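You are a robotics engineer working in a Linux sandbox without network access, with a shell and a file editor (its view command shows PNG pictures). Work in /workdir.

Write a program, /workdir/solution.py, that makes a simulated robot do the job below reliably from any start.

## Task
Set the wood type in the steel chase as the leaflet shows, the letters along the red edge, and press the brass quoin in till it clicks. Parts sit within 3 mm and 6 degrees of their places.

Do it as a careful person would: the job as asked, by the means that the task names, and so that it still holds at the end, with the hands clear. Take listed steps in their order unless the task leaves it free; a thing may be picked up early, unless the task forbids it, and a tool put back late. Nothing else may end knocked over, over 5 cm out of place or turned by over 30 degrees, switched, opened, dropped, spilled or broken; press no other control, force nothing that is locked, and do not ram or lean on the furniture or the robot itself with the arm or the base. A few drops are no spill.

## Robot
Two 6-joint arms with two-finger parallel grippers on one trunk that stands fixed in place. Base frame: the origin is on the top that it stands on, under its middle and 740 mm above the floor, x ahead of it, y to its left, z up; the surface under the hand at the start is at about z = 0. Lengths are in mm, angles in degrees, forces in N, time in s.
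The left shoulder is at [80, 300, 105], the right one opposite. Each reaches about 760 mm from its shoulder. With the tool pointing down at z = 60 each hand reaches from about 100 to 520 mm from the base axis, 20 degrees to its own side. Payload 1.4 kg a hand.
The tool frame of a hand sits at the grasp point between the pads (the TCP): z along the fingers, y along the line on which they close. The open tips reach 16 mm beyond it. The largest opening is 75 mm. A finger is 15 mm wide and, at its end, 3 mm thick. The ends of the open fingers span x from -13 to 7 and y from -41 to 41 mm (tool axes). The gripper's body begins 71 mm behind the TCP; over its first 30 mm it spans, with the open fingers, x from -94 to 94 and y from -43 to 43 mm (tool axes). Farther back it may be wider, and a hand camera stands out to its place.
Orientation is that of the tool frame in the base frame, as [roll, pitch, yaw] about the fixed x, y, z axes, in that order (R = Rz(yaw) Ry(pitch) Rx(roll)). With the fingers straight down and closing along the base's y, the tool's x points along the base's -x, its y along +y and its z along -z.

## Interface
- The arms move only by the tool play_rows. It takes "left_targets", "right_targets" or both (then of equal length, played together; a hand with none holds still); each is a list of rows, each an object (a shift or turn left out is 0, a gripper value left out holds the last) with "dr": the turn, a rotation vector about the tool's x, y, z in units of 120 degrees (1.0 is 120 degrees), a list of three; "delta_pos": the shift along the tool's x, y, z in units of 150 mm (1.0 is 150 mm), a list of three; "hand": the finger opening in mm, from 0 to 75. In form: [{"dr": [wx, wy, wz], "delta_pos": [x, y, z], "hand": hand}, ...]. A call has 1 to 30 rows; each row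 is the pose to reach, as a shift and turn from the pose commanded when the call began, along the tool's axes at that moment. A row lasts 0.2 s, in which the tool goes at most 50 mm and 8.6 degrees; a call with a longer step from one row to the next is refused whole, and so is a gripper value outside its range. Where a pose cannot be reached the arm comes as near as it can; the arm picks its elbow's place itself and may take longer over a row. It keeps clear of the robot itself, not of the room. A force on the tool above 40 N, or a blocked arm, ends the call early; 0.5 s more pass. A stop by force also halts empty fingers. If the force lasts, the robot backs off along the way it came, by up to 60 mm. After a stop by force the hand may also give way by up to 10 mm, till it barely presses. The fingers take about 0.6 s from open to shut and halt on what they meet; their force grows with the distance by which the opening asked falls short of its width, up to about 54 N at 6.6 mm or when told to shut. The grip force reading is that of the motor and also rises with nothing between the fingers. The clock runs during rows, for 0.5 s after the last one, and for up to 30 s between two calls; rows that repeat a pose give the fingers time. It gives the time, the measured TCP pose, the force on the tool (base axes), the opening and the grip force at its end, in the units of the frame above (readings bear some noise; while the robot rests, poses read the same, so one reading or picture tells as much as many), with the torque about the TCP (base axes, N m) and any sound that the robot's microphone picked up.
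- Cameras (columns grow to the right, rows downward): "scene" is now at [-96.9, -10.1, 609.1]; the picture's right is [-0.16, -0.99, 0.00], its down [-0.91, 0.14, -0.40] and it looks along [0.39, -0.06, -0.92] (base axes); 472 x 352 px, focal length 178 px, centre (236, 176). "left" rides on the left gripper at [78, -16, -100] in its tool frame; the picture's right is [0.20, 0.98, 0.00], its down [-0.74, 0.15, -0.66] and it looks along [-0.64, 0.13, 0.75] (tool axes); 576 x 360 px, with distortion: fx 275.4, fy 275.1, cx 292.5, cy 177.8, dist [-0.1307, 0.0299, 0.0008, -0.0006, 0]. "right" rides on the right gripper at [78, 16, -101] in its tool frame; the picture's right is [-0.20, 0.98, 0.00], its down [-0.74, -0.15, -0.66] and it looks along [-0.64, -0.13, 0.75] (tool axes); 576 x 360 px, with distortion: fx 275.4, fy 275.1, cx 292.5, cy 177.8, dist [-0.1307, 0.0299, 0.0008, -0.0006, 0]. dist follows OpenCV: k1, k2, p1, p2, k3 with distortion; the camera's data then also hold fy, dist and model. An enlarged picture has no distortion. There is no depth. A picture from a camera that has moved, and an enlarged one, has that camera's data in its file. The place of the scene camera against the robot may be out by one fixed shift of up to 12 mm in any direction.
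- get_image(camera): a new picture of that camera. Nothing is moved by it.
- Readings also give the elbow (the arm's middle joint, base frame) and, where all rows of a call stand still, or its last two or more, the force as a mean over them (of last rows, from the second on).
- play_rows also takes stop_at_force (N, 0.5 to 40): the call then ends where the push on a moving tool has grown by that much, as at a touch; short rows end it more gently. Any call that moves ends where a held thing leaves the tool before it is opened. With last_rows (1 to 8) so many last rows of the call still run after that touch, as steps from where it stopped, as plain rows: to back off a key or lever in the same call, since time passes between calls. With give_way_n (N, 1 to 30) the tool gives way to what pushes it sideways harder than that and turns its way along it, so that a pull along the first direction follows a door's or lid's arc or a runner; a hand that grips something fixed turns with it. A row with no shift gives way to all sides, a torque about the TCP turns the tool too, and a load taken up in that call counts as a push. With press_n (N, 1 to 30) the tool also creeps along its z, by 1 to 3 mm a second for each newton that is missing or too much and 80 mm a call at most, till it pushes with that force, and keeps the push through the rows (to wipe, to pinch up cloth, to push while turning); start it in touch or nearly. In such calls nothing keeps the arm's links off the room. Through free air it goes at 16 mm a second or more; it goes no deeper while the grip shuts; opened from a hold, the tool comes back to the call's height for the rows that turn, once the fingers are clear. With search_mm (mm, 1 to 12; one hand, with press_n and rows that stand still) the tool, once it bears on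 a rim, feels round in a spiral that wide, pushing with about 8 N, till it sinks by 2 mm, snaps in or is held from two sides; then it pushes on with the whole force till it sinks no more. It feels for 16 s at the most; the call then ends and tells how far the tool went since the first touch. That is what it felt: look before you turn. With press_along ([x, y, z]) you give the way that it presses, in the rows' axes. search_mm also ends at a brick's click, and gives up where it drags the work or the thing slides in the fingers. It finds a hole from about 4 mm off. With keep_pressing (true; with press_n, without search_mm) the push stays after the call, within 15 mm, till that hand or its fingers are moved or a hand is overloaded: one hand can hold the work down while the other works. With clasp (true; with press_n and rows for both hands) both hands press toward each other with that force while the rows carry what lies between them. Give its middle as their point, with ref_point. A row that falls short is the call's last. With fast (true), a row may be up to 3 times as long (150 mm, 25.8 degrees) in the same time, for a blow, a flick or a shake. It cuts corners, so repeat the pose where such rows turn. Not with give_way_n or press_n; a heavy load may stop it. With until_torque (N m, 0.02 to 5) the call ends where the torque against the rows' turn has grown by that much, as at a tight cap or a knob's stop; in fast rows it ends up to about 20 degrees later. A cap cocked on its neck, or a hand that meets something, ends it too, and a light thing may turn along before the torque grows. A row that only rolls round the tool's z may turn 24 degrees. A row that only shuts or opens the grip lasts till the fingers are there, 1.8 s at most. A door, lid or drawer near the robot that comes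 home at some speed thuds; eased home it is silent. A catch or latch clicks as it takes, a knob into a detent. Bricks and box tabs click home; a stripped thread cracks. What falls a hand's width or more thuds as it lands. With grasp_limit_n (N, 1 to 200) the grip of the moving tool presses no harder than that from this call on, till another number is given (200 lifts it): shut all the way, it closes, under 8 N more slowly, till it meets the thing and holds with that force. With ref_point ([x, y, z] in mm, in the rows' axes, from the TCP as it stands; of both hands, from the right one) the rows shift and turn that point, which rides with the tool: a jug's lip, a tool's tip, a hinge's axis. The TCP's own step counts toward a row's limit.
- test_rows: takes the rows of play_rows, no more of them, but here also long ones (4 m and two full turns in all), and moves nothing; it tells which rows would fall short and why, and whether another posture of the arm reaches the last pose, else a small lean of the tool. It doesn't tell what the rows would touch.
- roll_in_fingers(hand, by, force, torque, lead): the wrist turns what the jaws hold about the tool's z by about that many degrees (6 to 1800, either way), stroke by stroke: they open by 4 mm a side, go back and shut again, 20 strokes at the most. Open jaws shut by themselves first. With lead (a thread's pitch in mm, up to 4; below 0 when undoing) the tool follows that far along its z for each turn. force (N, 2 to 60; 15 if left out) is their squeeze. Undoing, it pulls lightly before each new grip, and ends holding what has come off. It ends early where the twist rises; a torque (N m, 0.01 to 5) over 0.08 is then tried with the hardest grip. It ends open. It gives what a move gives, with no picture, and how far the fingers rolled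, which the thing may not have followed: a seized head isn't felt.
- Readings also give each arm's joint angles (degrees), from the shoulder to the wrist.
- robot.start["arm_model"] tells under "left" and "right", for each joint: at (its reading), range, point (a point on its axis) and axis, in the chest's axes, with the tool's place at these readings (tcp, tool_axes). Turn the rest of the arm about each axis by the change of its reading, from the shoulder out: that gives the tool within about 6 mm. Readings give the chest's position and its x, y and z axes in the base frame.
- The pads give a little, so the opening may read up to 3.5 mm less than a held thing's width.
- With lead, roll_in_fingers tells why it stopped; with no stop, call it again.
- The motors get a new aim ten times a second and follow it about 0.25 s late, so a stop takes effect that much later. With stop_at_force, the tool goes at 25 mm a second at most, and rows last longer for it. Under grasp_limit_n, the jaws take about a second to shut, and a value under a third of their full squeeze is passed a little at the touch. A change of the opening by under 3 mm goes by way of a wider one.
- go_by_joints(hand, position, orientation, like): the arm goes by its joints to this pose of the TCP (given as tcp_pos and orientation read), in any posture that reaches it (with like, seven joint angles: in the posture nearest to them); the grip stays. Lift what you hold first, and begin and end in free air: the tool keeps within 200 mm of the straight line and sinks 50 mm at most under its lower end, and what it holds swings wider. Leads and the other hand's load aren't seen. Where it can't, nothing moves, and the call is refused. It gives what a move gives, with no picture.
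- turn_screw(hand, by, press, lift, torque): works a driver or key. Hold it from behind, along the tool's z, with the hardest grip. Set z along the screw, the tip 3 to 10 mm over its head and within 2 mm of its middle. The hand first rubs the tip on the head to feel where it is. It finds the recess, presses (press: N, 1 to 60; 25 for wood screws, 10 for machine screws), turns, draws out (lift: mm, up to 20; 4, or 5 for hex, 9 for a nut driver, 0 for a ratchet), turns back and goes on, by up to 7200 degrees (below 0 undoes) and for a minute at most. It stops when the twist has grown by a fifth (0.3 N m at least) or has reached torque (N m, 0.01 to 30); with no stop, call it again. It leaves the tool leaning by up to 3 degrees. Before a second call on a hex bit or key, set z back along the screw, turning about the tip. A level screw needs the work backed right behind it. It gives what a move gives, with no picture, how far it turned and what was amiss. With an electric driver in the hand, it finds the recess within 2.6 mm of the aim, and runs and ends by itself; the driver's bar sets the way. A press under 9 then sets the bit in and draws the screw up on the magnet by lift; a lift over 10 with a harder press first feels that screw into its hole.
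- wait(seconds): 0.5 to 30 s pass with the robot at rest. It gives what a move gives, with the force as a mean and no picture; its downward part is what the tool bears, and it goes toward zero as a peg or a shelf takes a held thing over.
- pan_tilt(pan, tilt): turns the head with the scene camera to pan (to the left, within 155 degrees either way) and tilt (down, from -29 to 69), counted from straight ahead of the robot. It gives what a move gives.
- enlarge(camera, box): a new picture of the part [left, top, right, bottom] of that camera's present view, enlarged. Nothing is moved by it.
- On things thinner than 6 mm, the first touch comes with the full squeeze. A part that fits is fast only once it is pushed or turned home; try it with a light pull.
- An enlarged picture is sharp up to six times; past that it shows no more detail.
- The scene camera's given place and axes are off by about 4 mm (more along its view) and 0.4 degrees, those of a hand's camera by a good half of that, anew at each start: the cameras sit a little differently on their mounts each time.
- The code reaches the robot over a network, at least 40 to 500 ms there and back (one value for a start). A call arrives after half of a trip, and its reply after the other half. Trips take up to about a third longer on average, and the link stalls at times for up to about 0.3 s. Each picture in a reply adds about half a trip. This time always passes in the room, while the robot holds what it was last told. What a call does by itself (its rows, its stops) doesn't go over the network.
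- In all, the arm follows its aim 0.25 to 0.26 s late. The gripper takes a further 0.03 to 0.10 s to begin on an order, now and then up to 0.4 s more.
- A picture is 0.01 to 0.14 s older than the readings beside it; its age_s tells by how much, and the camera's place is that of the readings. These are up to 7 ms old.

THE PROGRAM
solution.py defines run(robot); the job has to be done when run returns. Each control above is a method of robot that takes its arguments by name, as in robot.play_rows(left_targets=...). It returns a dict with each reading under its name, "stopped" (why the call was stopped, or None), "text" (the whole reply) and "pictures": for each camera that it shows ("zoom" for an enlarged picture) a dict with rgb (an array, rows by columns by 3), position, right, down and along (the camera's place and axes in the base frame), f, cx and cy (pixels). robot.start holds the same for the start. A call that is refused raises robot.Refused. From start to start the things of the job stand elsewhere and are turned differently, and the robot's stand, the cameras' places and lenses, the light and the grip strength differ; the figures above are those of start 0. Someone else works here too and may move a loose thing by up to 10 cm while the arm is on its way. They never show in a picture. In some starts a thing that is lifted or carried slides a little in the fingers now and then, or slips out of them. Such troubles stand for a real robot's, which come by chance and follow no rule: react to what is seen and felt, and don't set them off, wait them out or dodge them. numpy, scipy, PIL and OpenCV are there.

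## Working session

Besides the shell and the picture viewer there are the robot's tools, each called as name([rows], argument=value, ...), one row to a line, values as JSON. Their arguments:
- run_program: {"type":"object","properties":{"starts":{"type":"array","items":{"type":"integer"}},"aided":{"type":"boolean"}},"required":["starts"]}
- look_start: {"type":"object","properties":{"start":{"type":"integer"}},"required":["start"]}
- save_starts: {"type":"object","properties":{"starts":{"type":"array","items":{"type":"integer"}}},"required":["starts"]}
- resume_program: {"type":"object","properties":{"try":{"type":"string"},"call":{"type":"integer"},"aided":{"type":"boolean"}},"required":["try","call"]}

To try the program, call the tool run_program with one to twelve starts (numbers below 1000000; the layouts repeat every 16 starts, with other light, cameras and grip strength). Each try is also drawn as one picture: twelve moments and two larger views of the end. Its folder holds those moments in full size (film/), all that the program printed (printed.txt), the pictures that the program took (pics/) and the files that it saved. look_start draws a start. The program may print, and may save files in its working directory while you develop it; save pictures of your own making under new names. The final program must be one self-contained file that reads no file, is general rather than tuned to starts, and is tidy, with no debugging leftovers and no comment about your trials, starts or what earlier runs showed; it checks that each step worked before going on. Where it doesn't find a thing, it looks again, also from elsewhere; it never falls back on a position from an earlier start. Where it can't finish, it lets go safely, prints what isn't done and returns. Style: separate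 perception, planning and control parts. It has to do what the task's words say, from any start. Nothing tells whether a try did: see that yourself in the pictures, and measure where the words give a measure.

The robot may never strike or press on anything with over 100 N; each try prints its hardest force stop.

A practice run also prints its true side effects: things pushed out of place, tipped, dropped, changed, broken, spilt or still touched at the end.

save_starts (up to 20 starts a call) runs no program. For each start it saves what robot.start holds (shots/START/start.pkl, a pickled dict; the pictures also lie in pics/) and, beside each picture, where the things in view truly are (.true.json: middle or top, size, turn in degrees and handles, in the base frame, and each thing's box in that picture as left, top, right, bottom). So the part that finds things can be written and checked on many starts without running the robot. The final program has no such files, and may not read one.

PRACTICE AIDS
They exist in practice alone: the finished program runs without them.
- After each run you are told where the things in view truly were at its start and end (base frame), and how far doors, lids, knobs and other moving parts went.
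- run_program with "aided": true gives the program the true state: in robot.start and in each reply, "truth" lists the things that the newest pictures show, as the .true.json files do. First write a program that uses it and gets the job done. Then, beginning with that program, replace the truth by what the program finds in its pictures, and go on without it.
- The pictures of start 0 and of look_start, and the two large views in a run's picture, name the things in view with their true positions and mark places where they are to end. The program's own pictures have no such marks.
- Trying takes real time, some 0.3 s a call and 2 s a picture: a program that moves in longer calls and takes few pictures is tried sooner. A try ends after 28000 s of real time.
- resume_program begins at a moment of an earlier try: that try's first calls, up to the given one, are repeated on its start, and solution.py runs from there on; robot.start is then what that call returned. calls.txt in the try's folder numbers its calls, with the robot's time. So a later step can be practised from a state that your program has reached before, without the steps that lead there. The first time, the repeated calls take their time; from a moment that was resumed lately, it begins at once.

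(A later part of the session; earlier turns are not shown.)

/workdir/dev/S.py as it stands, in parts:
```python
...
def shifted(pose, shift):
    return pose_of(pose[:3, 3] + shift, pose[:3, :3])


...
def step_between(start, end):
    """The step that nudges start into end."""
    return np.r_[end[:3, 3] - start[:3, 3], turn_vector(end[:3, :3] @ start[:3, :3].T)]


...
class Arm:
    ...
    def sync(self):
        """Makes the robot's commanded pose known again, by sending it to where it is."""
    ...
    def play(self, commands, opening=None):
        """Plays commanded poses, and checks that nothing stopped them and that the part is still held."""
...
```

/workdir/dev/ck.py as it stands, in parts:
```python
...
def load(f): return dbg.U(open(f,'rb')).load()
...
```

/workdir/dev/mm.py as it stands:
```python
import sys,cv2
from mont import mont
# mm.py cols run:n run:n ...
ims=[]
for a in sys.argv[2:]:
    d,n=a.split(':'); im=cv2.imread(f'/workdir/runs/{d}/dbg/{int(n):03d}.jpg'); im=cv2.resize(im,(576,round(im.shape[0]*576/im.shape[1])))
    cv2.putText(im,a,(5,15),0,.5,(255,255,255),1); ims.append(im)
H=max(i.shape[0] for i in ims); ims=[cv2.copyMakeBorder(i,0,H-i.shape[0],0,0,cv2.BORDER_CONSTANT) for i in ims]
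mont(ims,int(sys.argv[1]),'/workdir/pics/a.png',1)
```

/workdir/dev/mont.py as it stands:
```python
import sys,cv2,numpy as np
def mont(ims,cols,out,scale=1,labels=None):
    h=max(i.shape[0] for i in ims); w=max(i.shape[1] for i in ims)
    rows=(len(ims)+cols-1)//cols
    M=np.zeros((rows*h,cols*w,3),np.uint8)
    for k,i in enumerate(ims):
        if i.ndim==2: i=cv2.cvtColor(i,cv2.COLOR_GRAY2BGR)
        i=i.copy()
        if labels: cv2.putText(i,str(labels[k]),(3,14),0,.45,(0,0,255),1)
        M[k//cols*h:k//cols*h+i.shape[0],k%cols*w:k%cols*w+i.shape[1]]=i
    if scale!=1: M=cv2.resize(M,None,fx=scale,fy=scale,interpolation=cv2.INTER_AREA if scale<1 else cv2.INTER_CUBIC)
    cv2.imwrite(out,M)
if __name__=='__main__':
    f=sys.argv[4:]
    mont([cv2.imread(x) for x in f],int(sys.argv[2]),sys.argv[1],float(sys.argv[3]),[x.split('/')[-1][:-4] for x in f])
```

View /workdir/pics/a.png

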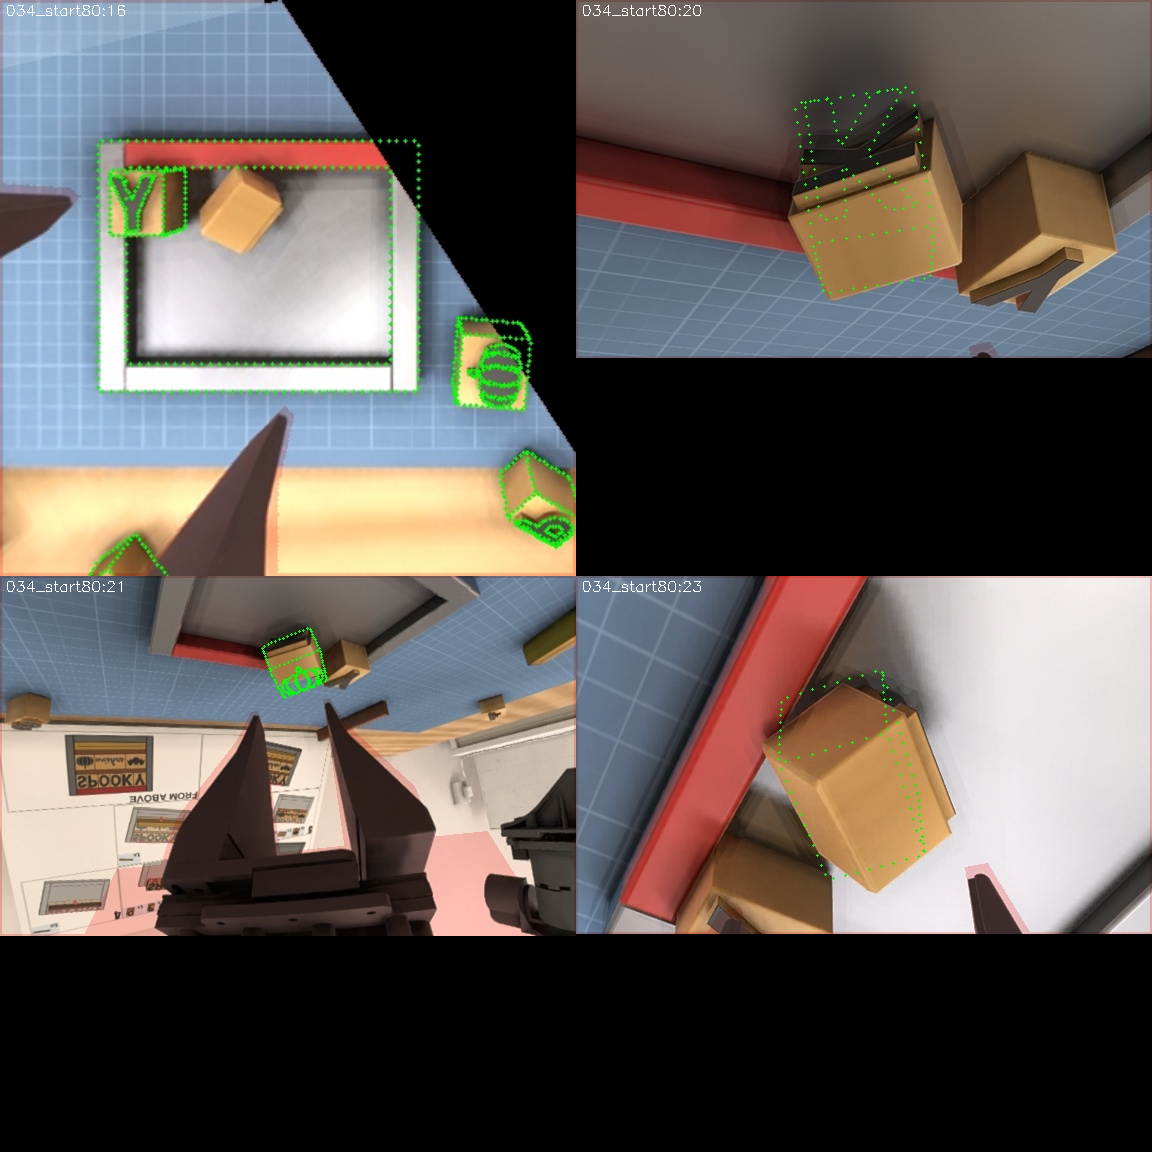

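```bash
cd /workdir; sed -n '477,496p;518,548p;580,606p' runs/034_start80/trace.txt | cut -c1-170; python3 dev/mm.py 2 034_start80:106 034_start80:107 034_start80:120 034_start80:123
```

```text
[667] DROP P 14 7 
[669] look left (array([-0.5, -1.3,  0.5]), True) 
[670] fit_held 0.86 [-1.2  0.3  1.3] across 0.3 swing 0.2 
[670] held P 0.86 17.2 #98
[672] STOP stopped in row 4 (left hand): the force on the tool passed its limit at 44 N (the readings are from after the stop); the commanded pose is now the measured one
[673] sync True 
[673] TROUBLE the left arm was stopped: stopped in row 4 (left hand): the force on the tool passed its limit at 44 N (the readings are from after the stop); the commanded
[678] look left (array([-0.4,  0.5,  0. ]), True) 
[679] fit_held 0.86 [-1.4  0.2  1.5] across 0.4 swing -0.1 
[679] held P 0.86 17.2 #99
[684]    settle 3 [ 0.2 -0.1  0.5 -0.2 -0.1 -0.3] 
[688] step 4 P None 0 
[688] == move P [285.  46.  16.] right set 1.8 lean 0 0.0 
[693] look right (array([-0.1,  0.4,  0.1]), True) 
[694] inspect P 0.92 [ 0.9  1.5  0.  -0.   0.  -0.3] #100
[700]    settle 3 [-1.8 -2.2 -3.1 -0.5  0.3  0. ] 
[705]    settle 3 [-1.3 -2.8 -3.6 -0.6  0.5 -0.1] 
[705] TROUBLE the hand didn't get to the P 
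[707] step 4 P None 0 
[707] == move P [286.  47.  16.] right [ 406. -133.   16.] 6.3 lean 10 0 
[754]    settle 1 [-0.2 -0.4 -0.7 -0.2  0.1 -0.1] 
[755] down [-2.6 -2.5 -1.1 -0.1 -0.1  0.1] [-0.4  1.4  4.4] 
[756] to edge [-1.9 -1.6 -1.  -0.5  0.1  0.1] [-2.9 -0.6 -0.1] 
[760] look right (array([ 0.2, -0. ,  0. ]), True) 
[760] chase 0.67 [ 0.1  -0.08  0.    0.   -0.    0.02] #106
[761]    flat/raised 0.56 0.92 [-0.   1.6  1.   0.9 -0.3  0.3] 
[761] check P 0.92 [-4.9 -0.4  1.1  0.4  1.   0.7] #107
[761] step 4 P None 0 
[761] == move P [ 296. -141.   20.] right set 3.0 lean 1 0.0 
[764] look right (array([-0.1, -0.2,  0.2]), True) 
[765] inspect P 0.21 [-0.6 27.7 31.2 89.   1.1  0.4] #108
[765]    flat/raised 0.08 0.88 [ 0.1  4.5  0.7 -0.  -0.7  0.8] 
[765]    flat/raised -0.09 -0.06 [ 0.7 -1.6 -4.2 -7.7 -0.7  0.7] 
[765] rival P 0.88 [ 0.2 -0.2 -0.4 -1.  -0.3  0.1] #109
[765] seed [303. -28.  20.] 0.52 P 0.17 [294. -59.  40.] 108 
[765] seed [286. -29.  20.] 0.32 P 0.2 [295. -59.  41.] 90 
[767]    settle 0 [-0.2 -0.9  0.2  0.1  0.3 -0. ] 
[769]    settle 1 [-0.2 -0.1 -1.6 -0.2 -0.1  0.1] 
[770] gripped 27.0 28 53.5 
[774] look right (array([ 0.1,  0.2, -0.1]), True) 
[774] chase 0.67 [ 0.07 -0.01 -0.    0.   -0.    0.06] #110
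[775] fit_held 0.89 [ 1.9  0.1 -0.3] across -1.4 swing -1.6 
[775] held P 0.89 27.0 #111
[779]    settle 3 [-0.1 -0.5  0.6  0.1 -0.  -0.2] 
[780]    settle 0 [ 0.4  0.2  0.2  0.1 -0.  -0.2] 
[781] down [-2.6 -1.8  0.4  0.2  0.2  0.4] [0.  1.6 5.5] 
[782] to edge [-2.  -1.2  0.8  0.   0.2  0.2] [-2.6  0.   0.9] 
[786] look right (array([ 0. , -0.1, -0.1]), True) 
[786] chase 0.69 [ 0.04 -0.01 -0.    0.   -0.   -0.01] #112
[787] check P 0.92 [-2.3 -0.4  0.   0.   0.1  0.3] #113
[787] step 4 P 0.4 0 
[841] down [-1.5 -2.1  0.1  0.3  0.3 -0.1] [0.4 0.  4. ] 
[842] to edge [ 0.3 -1.7 -0.8 -0.5 -0.4 -0. ] [-1.1 -0.9  1.4] 
[846] look right (array([ 0.1,  0.2, -0.1]), True) 
[846] chase 0.7 [ 0.1   0.06  0.    0.   -0.   -0.01] #120
[847] check S 0.94 [-0.1 -0.7  0.   0.1  0.  -0.3] #121
[847] step 5 S 0.7 0 
[850] look right (array([0.1, 0.4, 0.2]), True) 
[850] chase 0.75 [-0.04  0.13 -0.    0.   -0.   -0.14] #122
[851] row #123
[851]    flat/raised 0.04 0.13 [-1.   2.3  6.2  2.6 -1.3 -0. ] 
[851]    in row Y 0.13 [-2.5  2.1  6.2  1.3  2.6 -0. ] 
[851]    flat/raised 0.02 0.1 [-0.7  0.2  4.8 -0.1 -3.1 -4.5] 
[851]    flat/raised -0.01 0.05 [ 0.1 -0.4  7.6 -1.1 -0.8 -1.7] 
[851] seed [305. -58.  20.] 0.99 O 0.45 [297. -56.  29.] 116 
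[851]    flat/raised 0.26 0.27 [ 0.1  0.  -0.2  1.2  1.3  0.8] 
[851]    flat/raised -0.03 0.05 [ 0.1 -0.4  7.3 -0.9 -0.  -1.2] 
[851] seed [286. -92.  20.] 0.93 K 0.81 [295. -80.  19.] 0 
[851]    flat/raised 0.19 0.06 [ 2.8 -2.   1.6  1.9 -2.5 -1.4] 
[851]    flat/raised 0.0 0.04 [ 0.1  0.  -0.2 -1.1  0.4  0.8] 
[851] seed [ 287. -106.   20.] 0.51 O 0.8 [ 296. -101.   19.] 0 
[854] look right (array([-0.1,  0.1, -0.2]), True) 
[855]    flat/raised 0.05 0.07 [-0.1 -0.3  5.2  0.4  0.1 -0. ] 
[855]    flat/raised -0.13 0.08 [1.8 0.1 8.1 0.9 1.3 2.7] 
[855] rejudge O 0.45 116 -> O 0.4 [296. -56.  29.] 117 
[855]    flat/raised 0.0 0.02 [ 0.1  0.2  4.9  1.5  0.  -0.6] 
[855]    flat/raised -0.0 0.12 [ 0.9 -0.7  8.5  2.1  1.5  1.9] 
[855] rejudge O 0.8 0 -> O 0.87 [ 296. -101.   19.] 0 
```

View /workdir/pics/a.png

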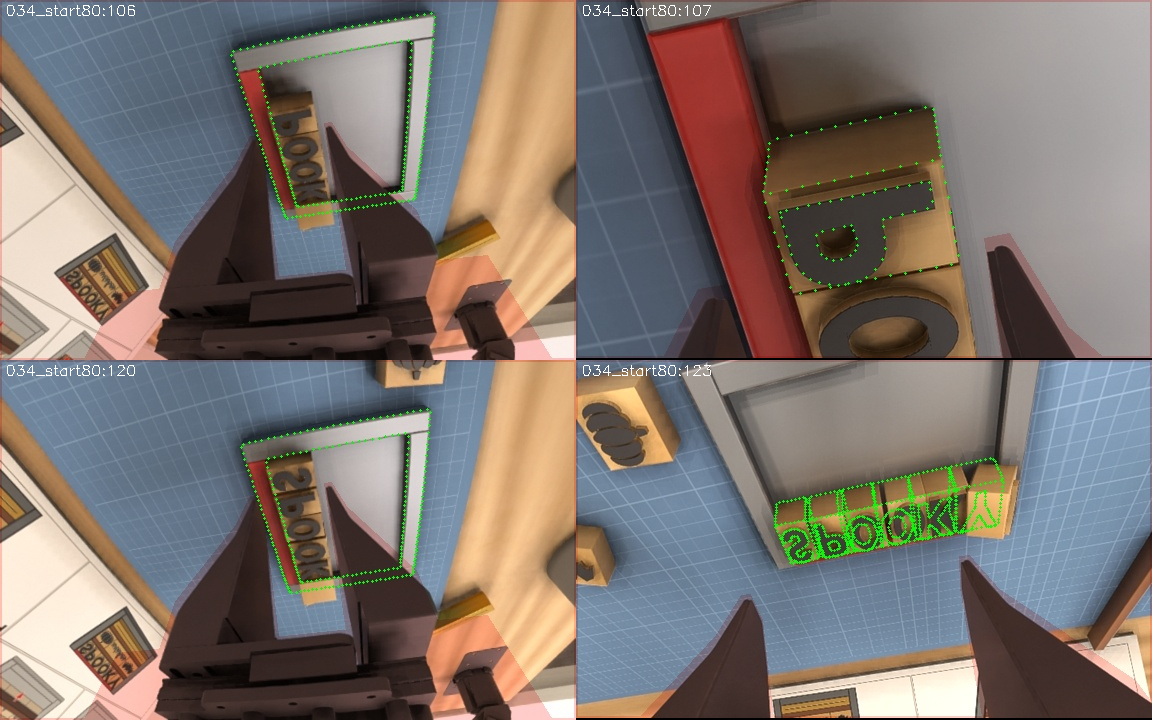

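```bash
cd /workdir; for d in runs/02[6-9]* runs/03*; do [ -f $d/trace.txt ] && echo $d $(grep -c "didn't get to" $d/trace.txt) $(grep -c "settle 3" $d/trace.txt) $(grep -c "settle" $d/trace.txt) $(grep -c "TROUBLE" $d/trace.txt); done; sed -n '60,80p' runs/034_start76/trace.txt | cut -c1-150; python3 dev/mm.py 3 034_start80:80 034_start80:87 034_start80:92 034_start80:94 034_start80:100 034_start80:104
```

```text
runs/026_start70 0 0 1 0
runs/027_start63 0 2 5 0
runs/028_start63 0 5 7 3
runs/029_start63 0 3 9 0
runs/031_start64 0 32 88 1
runs/031_start71 0 16 80 2
runs/031_start73 0 18 90 2
runs/031_start77 0 10 80 0
runs/031_start86 0 22 80 3
runs/032_start65 0 18 86 5
runs/032_start66 0 18 104 7
runs/032_start68 0 15 100 7
runs/032_start72 0 25 98 9
runs/033_start74 0 11 82 4
runs/033_start75 0 15 94 5
runs/033_start76 0 0 0 54
runs/033_start78 0 15 79 4
runs/034_start76 6 60 127 16
runs/034_start79 3 34 110 15
runs/034_start80 1 23 70 7
runs/034_start81 0 9 76 2
[197] held Y 0.85 26.7 #13
[202]    settle 3 [-0.2 -1.1 -1.  -0.4 -0.2  0.2] 
[206]    settle 3 [ 0.4 -0.1 -1.2 -0.1 -0.1 -0.1] 
[207] down [-0.6 -4.1  1.  -0.2 -0.5  0.3] [1.3 1.1 6.6] 
[208] to edge [ 0.5 -2.2  1.  -0.5 -0.5 -0.1] [-1.8 -0.5  2.7] 
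[212] look right (array([ 0.3, -0.3,  0.7]), True) 
[212] chase 0.67 [ 0.03  0.11  0.    0.   -0.    0.13] #14
[213] check Y 0.9 [-0.1 -2.7  0.   0.   0.   0.1] #15
[213] step 0 Y 2.7 0 
[213] step 1 K None 0 
[213] == move K [ 460. -112.   16.] right [ 371. -245.   16.] 6.8 lean 0 0 
[216] look right (array([ 0.2, -0.4,  0.5]), True) 
[217] inspect K 0.9 [-0.6  0.4  0.1  0.3  0.5 -0.3] #16
[219]    settle 0 [ 0.1 -0.5  1.7 -0.1 -0.3  0.1] 
[224]    settle 3 [ 4.1  3.3  2.1  0.3 -1.   0.2] 
[224] TROUBLE the hand didn't get to the K 
[226] step 1 K None 0 
[226] == move K [ 460. -111.   16.] right [ 411. -285.   16.] 6.8 lean 10 0 
[229] look right (array([ 0.3, -0.2,  0.2]), True) 
[230] inspect K 0.88 [-0.2  0.1 -0.1  0.1  0.2  0.2] #17
[233]    settle 1 [ 0.  -1.5 -2.4 -0.1  0.4  0.1] 
```

View /workdir/pics/a.png

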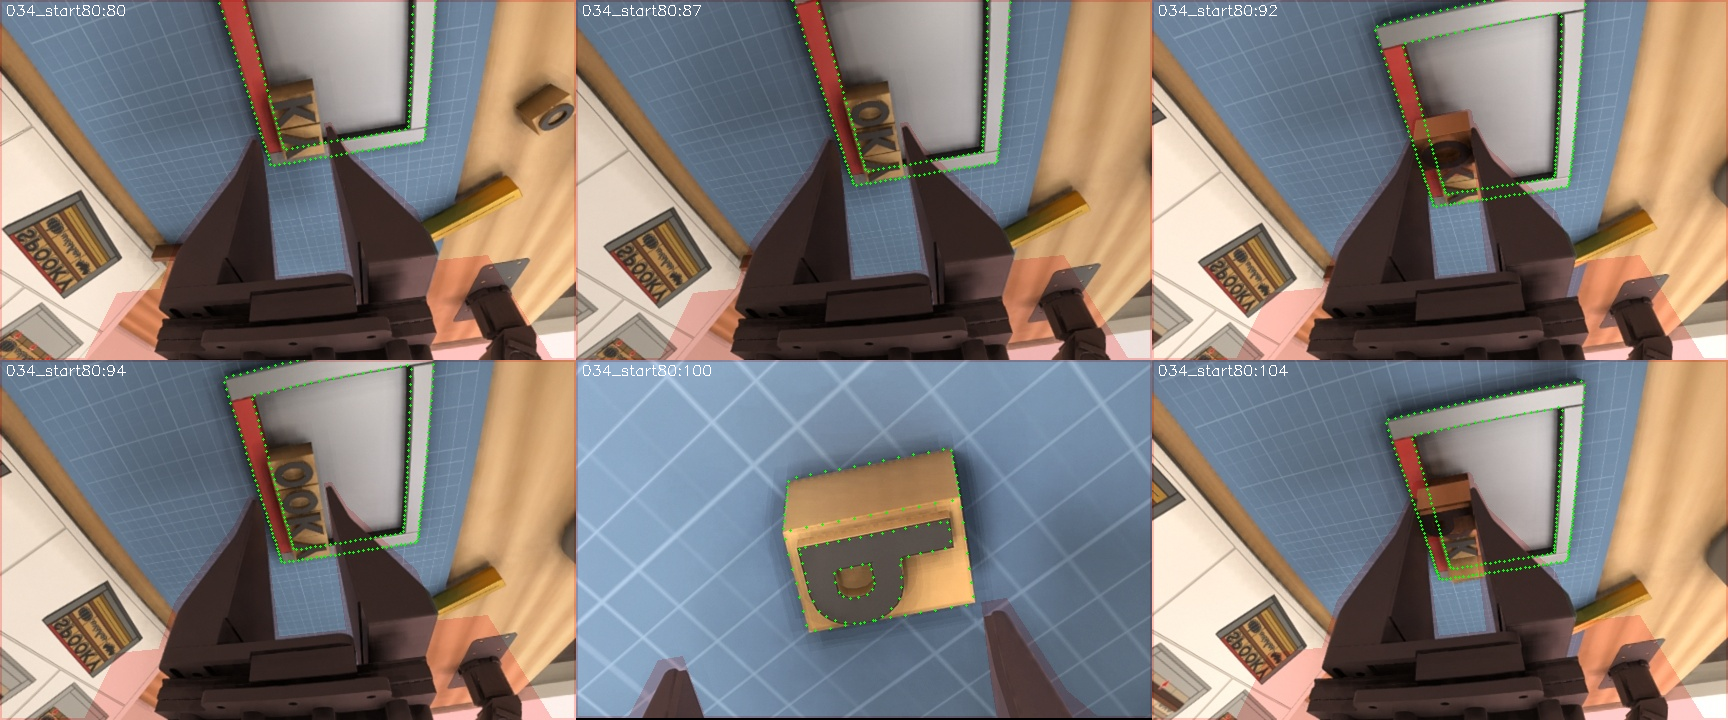

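```bash
cd /workdir; ls runs/034_start76 | head -20; grep -n "settle" runs/034_start76/trace.txt | head -40 | cut -c1-100; sed -n '218,226p' runs/034_start76/calls.txt | cut -c1-400
```

```text
calls.txt
ck
dbg
film
film.png
pics
printed.txt
solution.py
trace.txt
43:[160]    settle 0 [0.3 0.  1.3 0.2 0.2 0. ] 
44:[165]    settle 3 [-0.6  0.1 -0.9  0.   0.1 -0.2] 
49:[173]    settle 1 [ 0.6 -0.3 -0.3  0.1 -0.1  0.1] 
54:[185]    settle 1 [ 0.3 -0.2 -1.2  0.   0.3 -0. ] 
55:[190]    settle 3 [-1.2  0.3 -2.   0.2  0.2  0. ] 
61:[202]    settle 3 [-0.2 -1.1 -1.  -0.4 -0.2  0.2] 
62:[206]    settle 3 [ 0.4 -0.1 -1.2 -0.1 -0.1 -0.1] 
73:[219]    settle 0 [ 0.1 -0.5  1.7 -0.1 -0.3  0.1] 
74:[224]    settle 3 [ 4.1  3.3  2.1  0.3 -1.   0.2] 
80:[233]    settle 1 [ 0.  -1.5 -2.4 -0.1  0.4  0.1] 
81:[238]    settle 3 [-0.1  0.5 -1.3 -0.2 -0.   0.1] 
86:[245]    settle 0 [ 0.1 -0.4  1.1 -0.1  0.1 -0.1] 
91:[256]    settle 1 [-0.4  0.3 -2.3  0.2 -0.1  0.1] 
92:[260]    settle 3 [-0.1 -0.1  0.5 -0.3  0.   0. ] 
98:[271]    settle 3 [ 0.1  0.2 -1.7 -0.4 -0.1 -0.1] 
99:[274]    settle 2 [-0.1 -0.5  0.  -0.2  0.2  0.1] 
110:[287]    settle 0 [ 0.1  1.1  1.7  0.1  0.1 -0.5] 
111:[288]    settle 0 [ 0.1  0.7  0.4  0.2  0.  -0.3] 
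117:[298]    settle 3 [ 0.6 -0.  -1.8 -0.2  0.1 -0.1] 
118:[299]    settle 0 [ 0.   0.5 -0.5 -0.3  0.1 -0. ] 
133:[323]    settle 3 [ 1.1 -0.3 -3.4 -0.1  0.2  0.1] 
134:[326]    settle 2 [-0.1  0.2 -0.   0.1  0.2 -0. ] 
142:[333]    settle 0 [-0.4 -0.5 -1.5 -0.  -0.2 -0.3] 
147:[345]    settle 0 [-0.2  0.8  1.3  0.   0.   0. ] 
148:[350]    settle 3 [-0.3  0.2  0.9 -0.3  0.3 -0. ] 
154:[361]    settle 3 [ 0.5 -0.1 -0.4 -0.1  0.  -0. ] 
155:[366]    settle 3 [ 0.3  0.5 -0.6 -0.1 -0.   0.1] 
166:[382]    settle 1 [-0.9  0.4 -0.8  0.3  0.3 -0.3] 
167:[385]    settle 2 [-0.2 -0.1  0.2  0.1  0.   0. ] 
173:[397]    settle 3 [ -1.  -19.6  -2.3 -21.   -1.1  -0.6] 
190:[426]    settle 3 [-2.4 -4.6 -2.8 -0.7  0.3  0.2] 
191:[431]    settle 3 [-1.5 -3.2 -2.9 -0.7  0.4  0.1] 
231:[488]    settle 0 [-0.5 -1.3 -0.7 -0.2 -0.1 -0.3] 
232:[493]    settle 3 [-0.5  0.7 -1.2  0.3  0.1  0. ] 
237:[500]    settle 0 [ 0.2  0.3 -0.8  0.5  0.6  0.3] 
242:[517]    settle 3 [-1.9 -1.9 -2.9 -0.5  0.1  0. ] 
243:[522]    settle 3 [-0.4  2.  -1.2  0.6 -0.5  0.2] 
249:[533]    settle 3 [ 0.4  0.6  1.6  0.2 -0.3  0.4] 
250:[538]    settle 3 [ 0.7  0.9 -0.   0.4 -0.3 -0.1] 
268:[560]    settle 3 [-1.2 -3.  -2.6 -0.5  0.4 -0. ] 
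218 200.4 s test_rows
219 201.9 s play_rows
220 203.5 s play_rows
221 204.7 s play_rows
222 205.8 s play_rows
223 207.0 s play_rows
224 208.1 s play_rows
225 209.1 s play_rows
226 210.4 s play_rows
```

```bash
cd /workdir; cat dev/ck.py; cat > dev/t41.py <<'E'
import sys,glob,os; sys.path.insert(0,'/workdir/dev')
import ck, numpy as np
np.set_printoptions(suppress=True,precision=2,linewidth=200)
for run in sys.argv[1:]:
    fs=sorted(glob.glob(f'/workdir/runs/{run}/ck/*.pkl'),key=lambda f:int(os.path.basename(f)[:-4]))
    print(run)
    for f in fs[::max(1,len(fs)//12)]:
        j=ck.load(f); a=j.hands.active
        if a: print(os.path.basename(f),a.side[0],'bias',a.bias,'band',a.band,a.is_synced)
E
python3 dev/t41.py 034_start76 034_start80 031_start64
```

```text
import sys,glob,os; sys.path.insert(0,'/workdir/dev')
import dbg; from S import *
def load(f): return dbg.U(open(f,'rb')).load()
if __name__=='__main__':
    for f in sorted(glob.glob(f'/workdir/runs/{sys.argv[1]}/ck/*.pkl'),key=lambda f:int(os.path.basename(f)[:-4]))[:int(sys.argv[2])]:
        j=load(f); a=j.hands.active
        if a: print(os.path.basename(f),a.side,a.bias,a.band,(a.aim-a.angles),a.senses)
034_start76
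281.pkl r bias [-0.19 -0.04 -0.21 -0.05 -0.09  0.09] band [0.18 0.63 0.52 0.34 0.23 0.27] True
407.pkl r bias [-0.15 -0.06 -0.05  0.09  0.01 -0.16] band [0.21 0.57 0.5  0.31 0.19 0.37] True
482.pkl l bias [ 0.21  0.35 -0.58  0.04  0.12  0.1 ] band [0.26 0.49 0.62 0.42 0.35 0.32] True
630.pkl r bias [-0.28  0.6  -0.6   0.35 -0.33 -0.48] band [0.45 0.55 0.8  0.56 0.53 0.69] True
689.pkl r bias [-0.28  0.6  -0.6   0.35 -0.33  0.2 ] band [0.41 0.96 0.96 0.56 0.49 0.28] True
766.pkl r bias [-0.28  0.6  -0.6   0.35 -0.33  0.48] band [0.45 0.96 0.96 0.56 0.53 0.38] True
795.pkl l bias [-0.14  0.02 -0.05 -0.08  0.12 -0.28] band [0.35 0.48 0.52 0.39 0.49 0.33] True
917.pkl l bias [ 0.2   0.02 -0.1  -0.1  -0.    0.08] band [0.21 0.54 0.5  0.38 0.24 0.26] True
1021.pkl l bias [ 0.28 -0.6  -0.13  0.31  0.13  0.48] band [0.34 0.57 0.55 0.29 0.25 0.32] True
1123.pkl r bias [ 0.19  0.1  -0.31  0.21  0.1   0.23] band [0.2  0.43 0.5  0.3  0.24 0.26] True
1238.pkl l bias [ 0.28 -0.5  -0.24  0.35  0.05  0.3 ] band [0.39 0.4  0.47 0.3  0.48 0.42] True
034_start80
128.pkl l bias [-0.02  0.25 -0.14 -0.18 -0.03  0.  ] band [0.25 0.59 0.61 0.38 0.32 0.41] True
246.pkl r bias [ 0.08 -0.06 -0.13 -0.08 -0.04  0.02] band [0.25 0.53 0.45 0.33 0.26 0.3 ] True
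282.pkl r bias [-0.12  0.07 -0.12 -0.05 -0.21 -0.09] band [0.31 0.51 0.54 0.4  0.3  0.32] True
353.pkl r bias [-0.07 -0.04 -0.05 -0.06  0.07 -0.09] band [0.26 0.5  0.47 0.39 0.39 0.28] True
427.pkl r bias [ 0.1   0.12 -0.25  0.15  0.05 -0.01] band [0.22 0.53 0.58 0.4  0.42 0.31] True
469.pkl r bias [-0.   -0.21 -0.05  0.05 -0.01 -0.01] band [0.25 0.58 0.54 0.33 0.41 0.35] True
526.pkl l bias [-0.04  0.07 -0.21 -0.05 -0.1  -0.05] band [0.24 0.67 0.54 0.52 0.42 0.26] True
624.pkl r bias [ 0.09  0.21 -0.32  0.08  0.04  0.07] band [0.22 0.63 0.48 0.34 0.39 0.26] True
707.pkl r bias [-0.08  0.18 -0.45  0.14 -0.19  0.3 ] band [0.16 0.63 0.46 0.27 0.32 0.25] True
791.pkl r bias [ 0.09 -0.26 -0.43  0.28 -0.22  0.48] band [0.3  0.62 0.44 0.4  0.24 0.26] True
1014.pkl r bias [ 0.09 -0.12 -0.44  0.13 -0.05  0.33] band [0.35 0.59 0.57 0.3  0.37 0.28] True
1318.pkl l bias [ 0.17  0.11 -0.15 -0.01 -0.02 -0.06] band [0.27 0.5  0.61 0.38 0.32 0.4 ] True
031_start64
123.pkl r bias [ 0.13 -0.11 -0.14 -0.27 -0.01 -0.02] band [0.15 0.72 0.5  0.33 0.25 0.27] True
160.pkl r bias [ 0.    0.17 -0.22  0.   -0.07 -0.02] band [0.14 0.72 0.56 0.41 0.27 0.34] True
216.pkl r bias [ 0.06 -0.28  0.12 -0.17 -0.21  0.04] band [0.2  0.6  0.59 0.38 0.38 0.26] True
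299.pkl r bias [ 0.13 -0.01 -0.27 -0.07  0.04  0.09] band [0.2  0.67 0.51 0.34 0.36 0.24] True
375.pkl r bias [ 0.11 -0.02 -0.18  0.06  0.02  0.04] band [0.19 0.68 0.6  0.41 0.34 0.24] True
432.pkl l bias [ 0.13  0.04 -0.21  0.01  0.04  0.01] band [0.19 0.65 0.54 0.41 0.22 0.24] True
494.pkl r bias [ 0.05  0.04 -0.27 -0.03  0.18 -0.01] band [0.21 0.64 0.51 0.43 0.37 0.24] True
535.pkl r bias [-0.04 -0.12 -0.29 -0.04  0.23 -0.09] band [0.18 0.58 0.7  0.43 0.36 0.24] True
600.pkl r bias [ 0.01  0.06 -0.08 -0.22  0.19 -0.1 ] band [0.24 0.55 0.67 0.46 0.34 0.24] True
656.pkl r bias [-0.04 -0.32  0.09 -0.15  0.16 -0.09] band [0.35 0.46 0.67 0.53 0.35 0.25] True
703.pkl r bias [ 0.07 -0.12  0.09 -0.09  0.1   0.05] band [0.3  0.67 0.55 0.38 0.46 0.33] True
746.pkl r bias [ 0.14 -0.03 -0.21 -0.1   0.23  0.07] band [0.26 0.66 0.58 0.36 0.38 0.24] True
```

```bash
cd /workdir; cat > solution.py <<'E'
import sys
sys.path.insert(0,'/workdir/dev')
import numpy as np, S
np.set_printoptions(suppress=True,precision=2)
def run(robot):
    L,R=[S.Arm(robot,s) for s in ('left','right')]
    L.sync(); R.sync()
    def there_and_back(tag):
        c=R.command
        for d in (40,-40):
            R.play([S.shifted(c,[0,0,d+40]),S.shifted(c,[0,0,d+40])])
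        print(tag,'right reading - command',S.step_between(R.command,R.reading))
    there_and_back('before')
    there_and_back('before')
    r=robot.play_rows(left_targets=[{'delta_pos':[0,0,i*.05]} for i in range(1,20)],stop_at_force=6)
    print(r['stopped'])
    robot.play_rows(left_targets=[{'delta_pos':[0,0,-i*.2]} for i in range(1,4)])
    there_and_back('after')
    there_and_back('after')
E
```

```text
(no output)
```

run_program(starts=[0])

```text
start 0: the program crashed; ended at 4 s after 4 calls; force stops 0; side effects: none; picture: runs/035_start0/film.png
truly, at the start (base frame, mm): letter y block middle [425.0, -210.0, 18.0], turned 26.0 degrees; letter k block middle [179.0, 131.0, 18.0], turned 104.0 degrees; letter o block middle [151.0, -305.0, 12.0], turned 167.0 degrees; letter o block middle [112.0, -38.0, 12.0], turned -54.0 degrees; letter p block middle [158.0, -235.0, 16.0], turned 141.0 degrees; letter s block middle [429.0, -263.0, 18.0], turned -133.0 degrees; bat block middle [281.0, -292.0, 18.0], turned -113.0 degrees; word block middle [309.0, 249.0, 18.0], turned 72.0 degrees; pumpkin block middle [221.0, -211.0, 18.0], turned -4.0 degrees; spacing strip middle [420.0, 65.0, 15.0], turned 176.0 degrees; spacing strip middle [340.0, -438.0, 15.0], turned 130.0 degrees; spring quoin middle [168.0, 65.0, 16.0], turned 33.0 degrees; type project board middle [315.0, -105.0, 3.0], turned -90.0 degrees; steel chase middle [265.0, -105.0, 12.0], turned -90.0 degrees; type leaflet middle [590.0, -105.0, 133.0], turned -90.0 degrees
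truly, at the end (base frame, mm): letter y block middle [425.0, -210.0, 18.0], turned 26.0 degrees; letter k block middle [179.0, 131.0, 18.0], turned 104.0 degrees; letter o block middle [151.0, -305.0, 12.0], turned 167.0 degrees; letter o block middle [112.0, -38.0, 12.0], turned -54.0 degrees; letter p block middle [158.0, -235.0, 16.0], turned 141.0 degrees; letter s block middle [429.0, -263.0, 18.0], turned -133.0 degrees; bat block middle [281.0, -292.0, 18.0], turned -113.0 degrees; word block middle [309.0, 249.0, 18.0], turned 72.0 degrees; pumpkin block middle [221.0, -211.0, 18.0], turned -4.0 degrees; spacing strip middle [420.0, 65.0, 15.0], turned 176.0 degrees; spacing strip middle [340.0, -438.0, 15.0], turned 130.0 degrees; spring quoin middle [168.0, 65.0, 16.0], turned 33.0 degrees; type project board middle [315.0, -105.0, 3.0], turned -90.0 degrees; steel chase middle [265.0, -105.0, 12.0], turned -90.0 degrees; type leaflet middle [590.0, -105.0, 133.0], turned -90.0 degrees
Traceback (most recent call last):
  File "solution.py", line 13, in run
    there_and_back('before')
    ~~~~~~~~~~~~~~^^^^^^^^^^
  File "solution.py", line 11, in there_and_back
    R.play([S.shifted(c,[0,0,d+40]),S.shifted(c,[0,0,d+40])])
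    ~~~~~~^^^^^^^^^^^^^^^^^^^^^^^^^^^^^^^^^^^^^^^^^^^^^^^^^^^
  File "/workdir/dev/S.py", line 1997, in play
    raise Trouble(f"the {self.side} arm was stopped: {stopped or 'out of reach'}")
S.Trouble: the right arm was stopped: out of reach
```

```bash
cd /workdir; sed -i 's/for d in (40,-40):/for d in (-40,0):/; s/\[0,0,d+40\]/[d,0,d]/g' solution.py; sed -i 's/^def run(robot):/def run(robot):\n    import traceback\n    try: go(robot)\n    except Exception: print(traceback.format_exc()[-400:])\ndef go(robot):/' solution.py; cat solution.py | tail -16
```

```text
    except Exception: print(traceback.format_exc()[-400:])
def go(robot):
    L,R=[S.Arm(robot,s) for s in ('left','right')]
    L.sync(); R.sync()
    def there_and_back(tag):
        c=R.command
        for d in (-40,0):
            R.play([S.shifted(c,[d,0,d]),S.shifted(c,[d,0,d])])
        print(tag,'right reading - command',S.step_between(R.command,R.reading))
    there_and_back('before')
    there_and_back('before')
    r=robot.play_rows(left_targets=[{'delta_pos':[0,0,i*.05]} for i in range(1,20)],stop_at_force=6)
    print(r['stopped'])
    robot.play_rows(left_targets=[{'delta_pos':[0,0,-i*.2]} for i in range(1,4)])
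    there_and_back('after')
    there_and_back('after')
```

run_program(starts=[0])

```text
start 0: the program ran to its end; ended at 20 s after 12 calls; force stops 0; side effects: none; picture: runs/036_start0/film.png
truly, at the start (base frame, mm): letter y block middle [425.0, -210.0, 18.0], turned 26.0 degrees; letter k block middle [179.0, 131.0, 18.0], turned 104.0 degrees; letter o block middle [151.0, -305.0, 12.0], turned 167.0 degrees; letter o block middle [112.0, -38.0, 12.0], turned -54.0 degrees; letter p block middle [158.0, -235.0, 16.0], turned 141.0 degrees; letter s block middle [429.0, -263.0, 18.0], turned -133.0 degrees; bat block middle [281.0, -292.0, 18.0], turned -113.0 degrees; word block middle [309.0, 249.0, 18.0], turned 72.0 degrees; pumpkin block middle [221.0, -211.0, 18.0], turned -4.0 degrees; spacing strip middle [420.0, 65.0, 15.0], turned 176.0 degrees; spacing strip middle [340.0, -438.0, 15.0], turned 130.0 degrees; spring quoin middle [168.0, 65.0, 16.0], turned 33.0 degrees; type project board middle [315.0, -105.0, 3.0], turned -90.0 degrees; steel chase middle [265.0, -105.0, 12.0], turned -90.0 degrees; type leaflet middle [590.0, -105.0, 133.0], turned -90.0 degrees
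truly, at the end (base frame, mm): letter y block middle [425.0, -210.0, 18.0], turned 26.0 degrees; letter k block middle [179.0, 131.0, 18.0], turned 104.0 degrees; letter o block middle [151.0, -305.0, 12.0], turned 167.0 degrees; letter o block middle [112.0, -38.0, 12.0], turned -54.0 degrees; letter p block middle [158.0, -235.0, 16.0], turned 141.0 degrees; letter s block middle [429.0, -263.0, 18.0], turned -133.0 degrees; bat block middle [281.0, -292.0, 18.0], turned -113.0 degrees; word block middle [309.0, 249.0, 18.0], turned 72.0 degrees; pumpkin block middle [221.0, -211.0, 18.0], turned -4.0 degrees; spacing strip middle [420.0, 65.0, 15.0], turned 176.0 degrees; spacing strip middle [340.0, -438.0, 15.0], turned 130.0 degrees; spring quoin middle [168.0, 65.0, 16.0], turned 33.0 degrees; type project board middle [315.0, -105.0, 3.0], turned -90.0 degrees; steel chase middle [265.0, -105.0, 12.0], turned -90.0 degrees; type leaflet middle [590.0, -105.0, 133.0], turned -90.0 degrees
before right reading - command [-1.5  0.  -0.7 -0.  -0.3  0. ]
before right reading - command [-0.8  0.7 -0.1  0.  -0.3  0.1]
stopped in row 16 (left hand): the force on the tool changed by as much as was asked; the commanded pose now lies on the row's line, as far along as the tool got
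after right reading - command [-3.4 -0.3  0.5 -0.  -0.6  0. ]
after right reading - command [-2.8 -0.7 -0.6  0.  -0.6  0.1]
```

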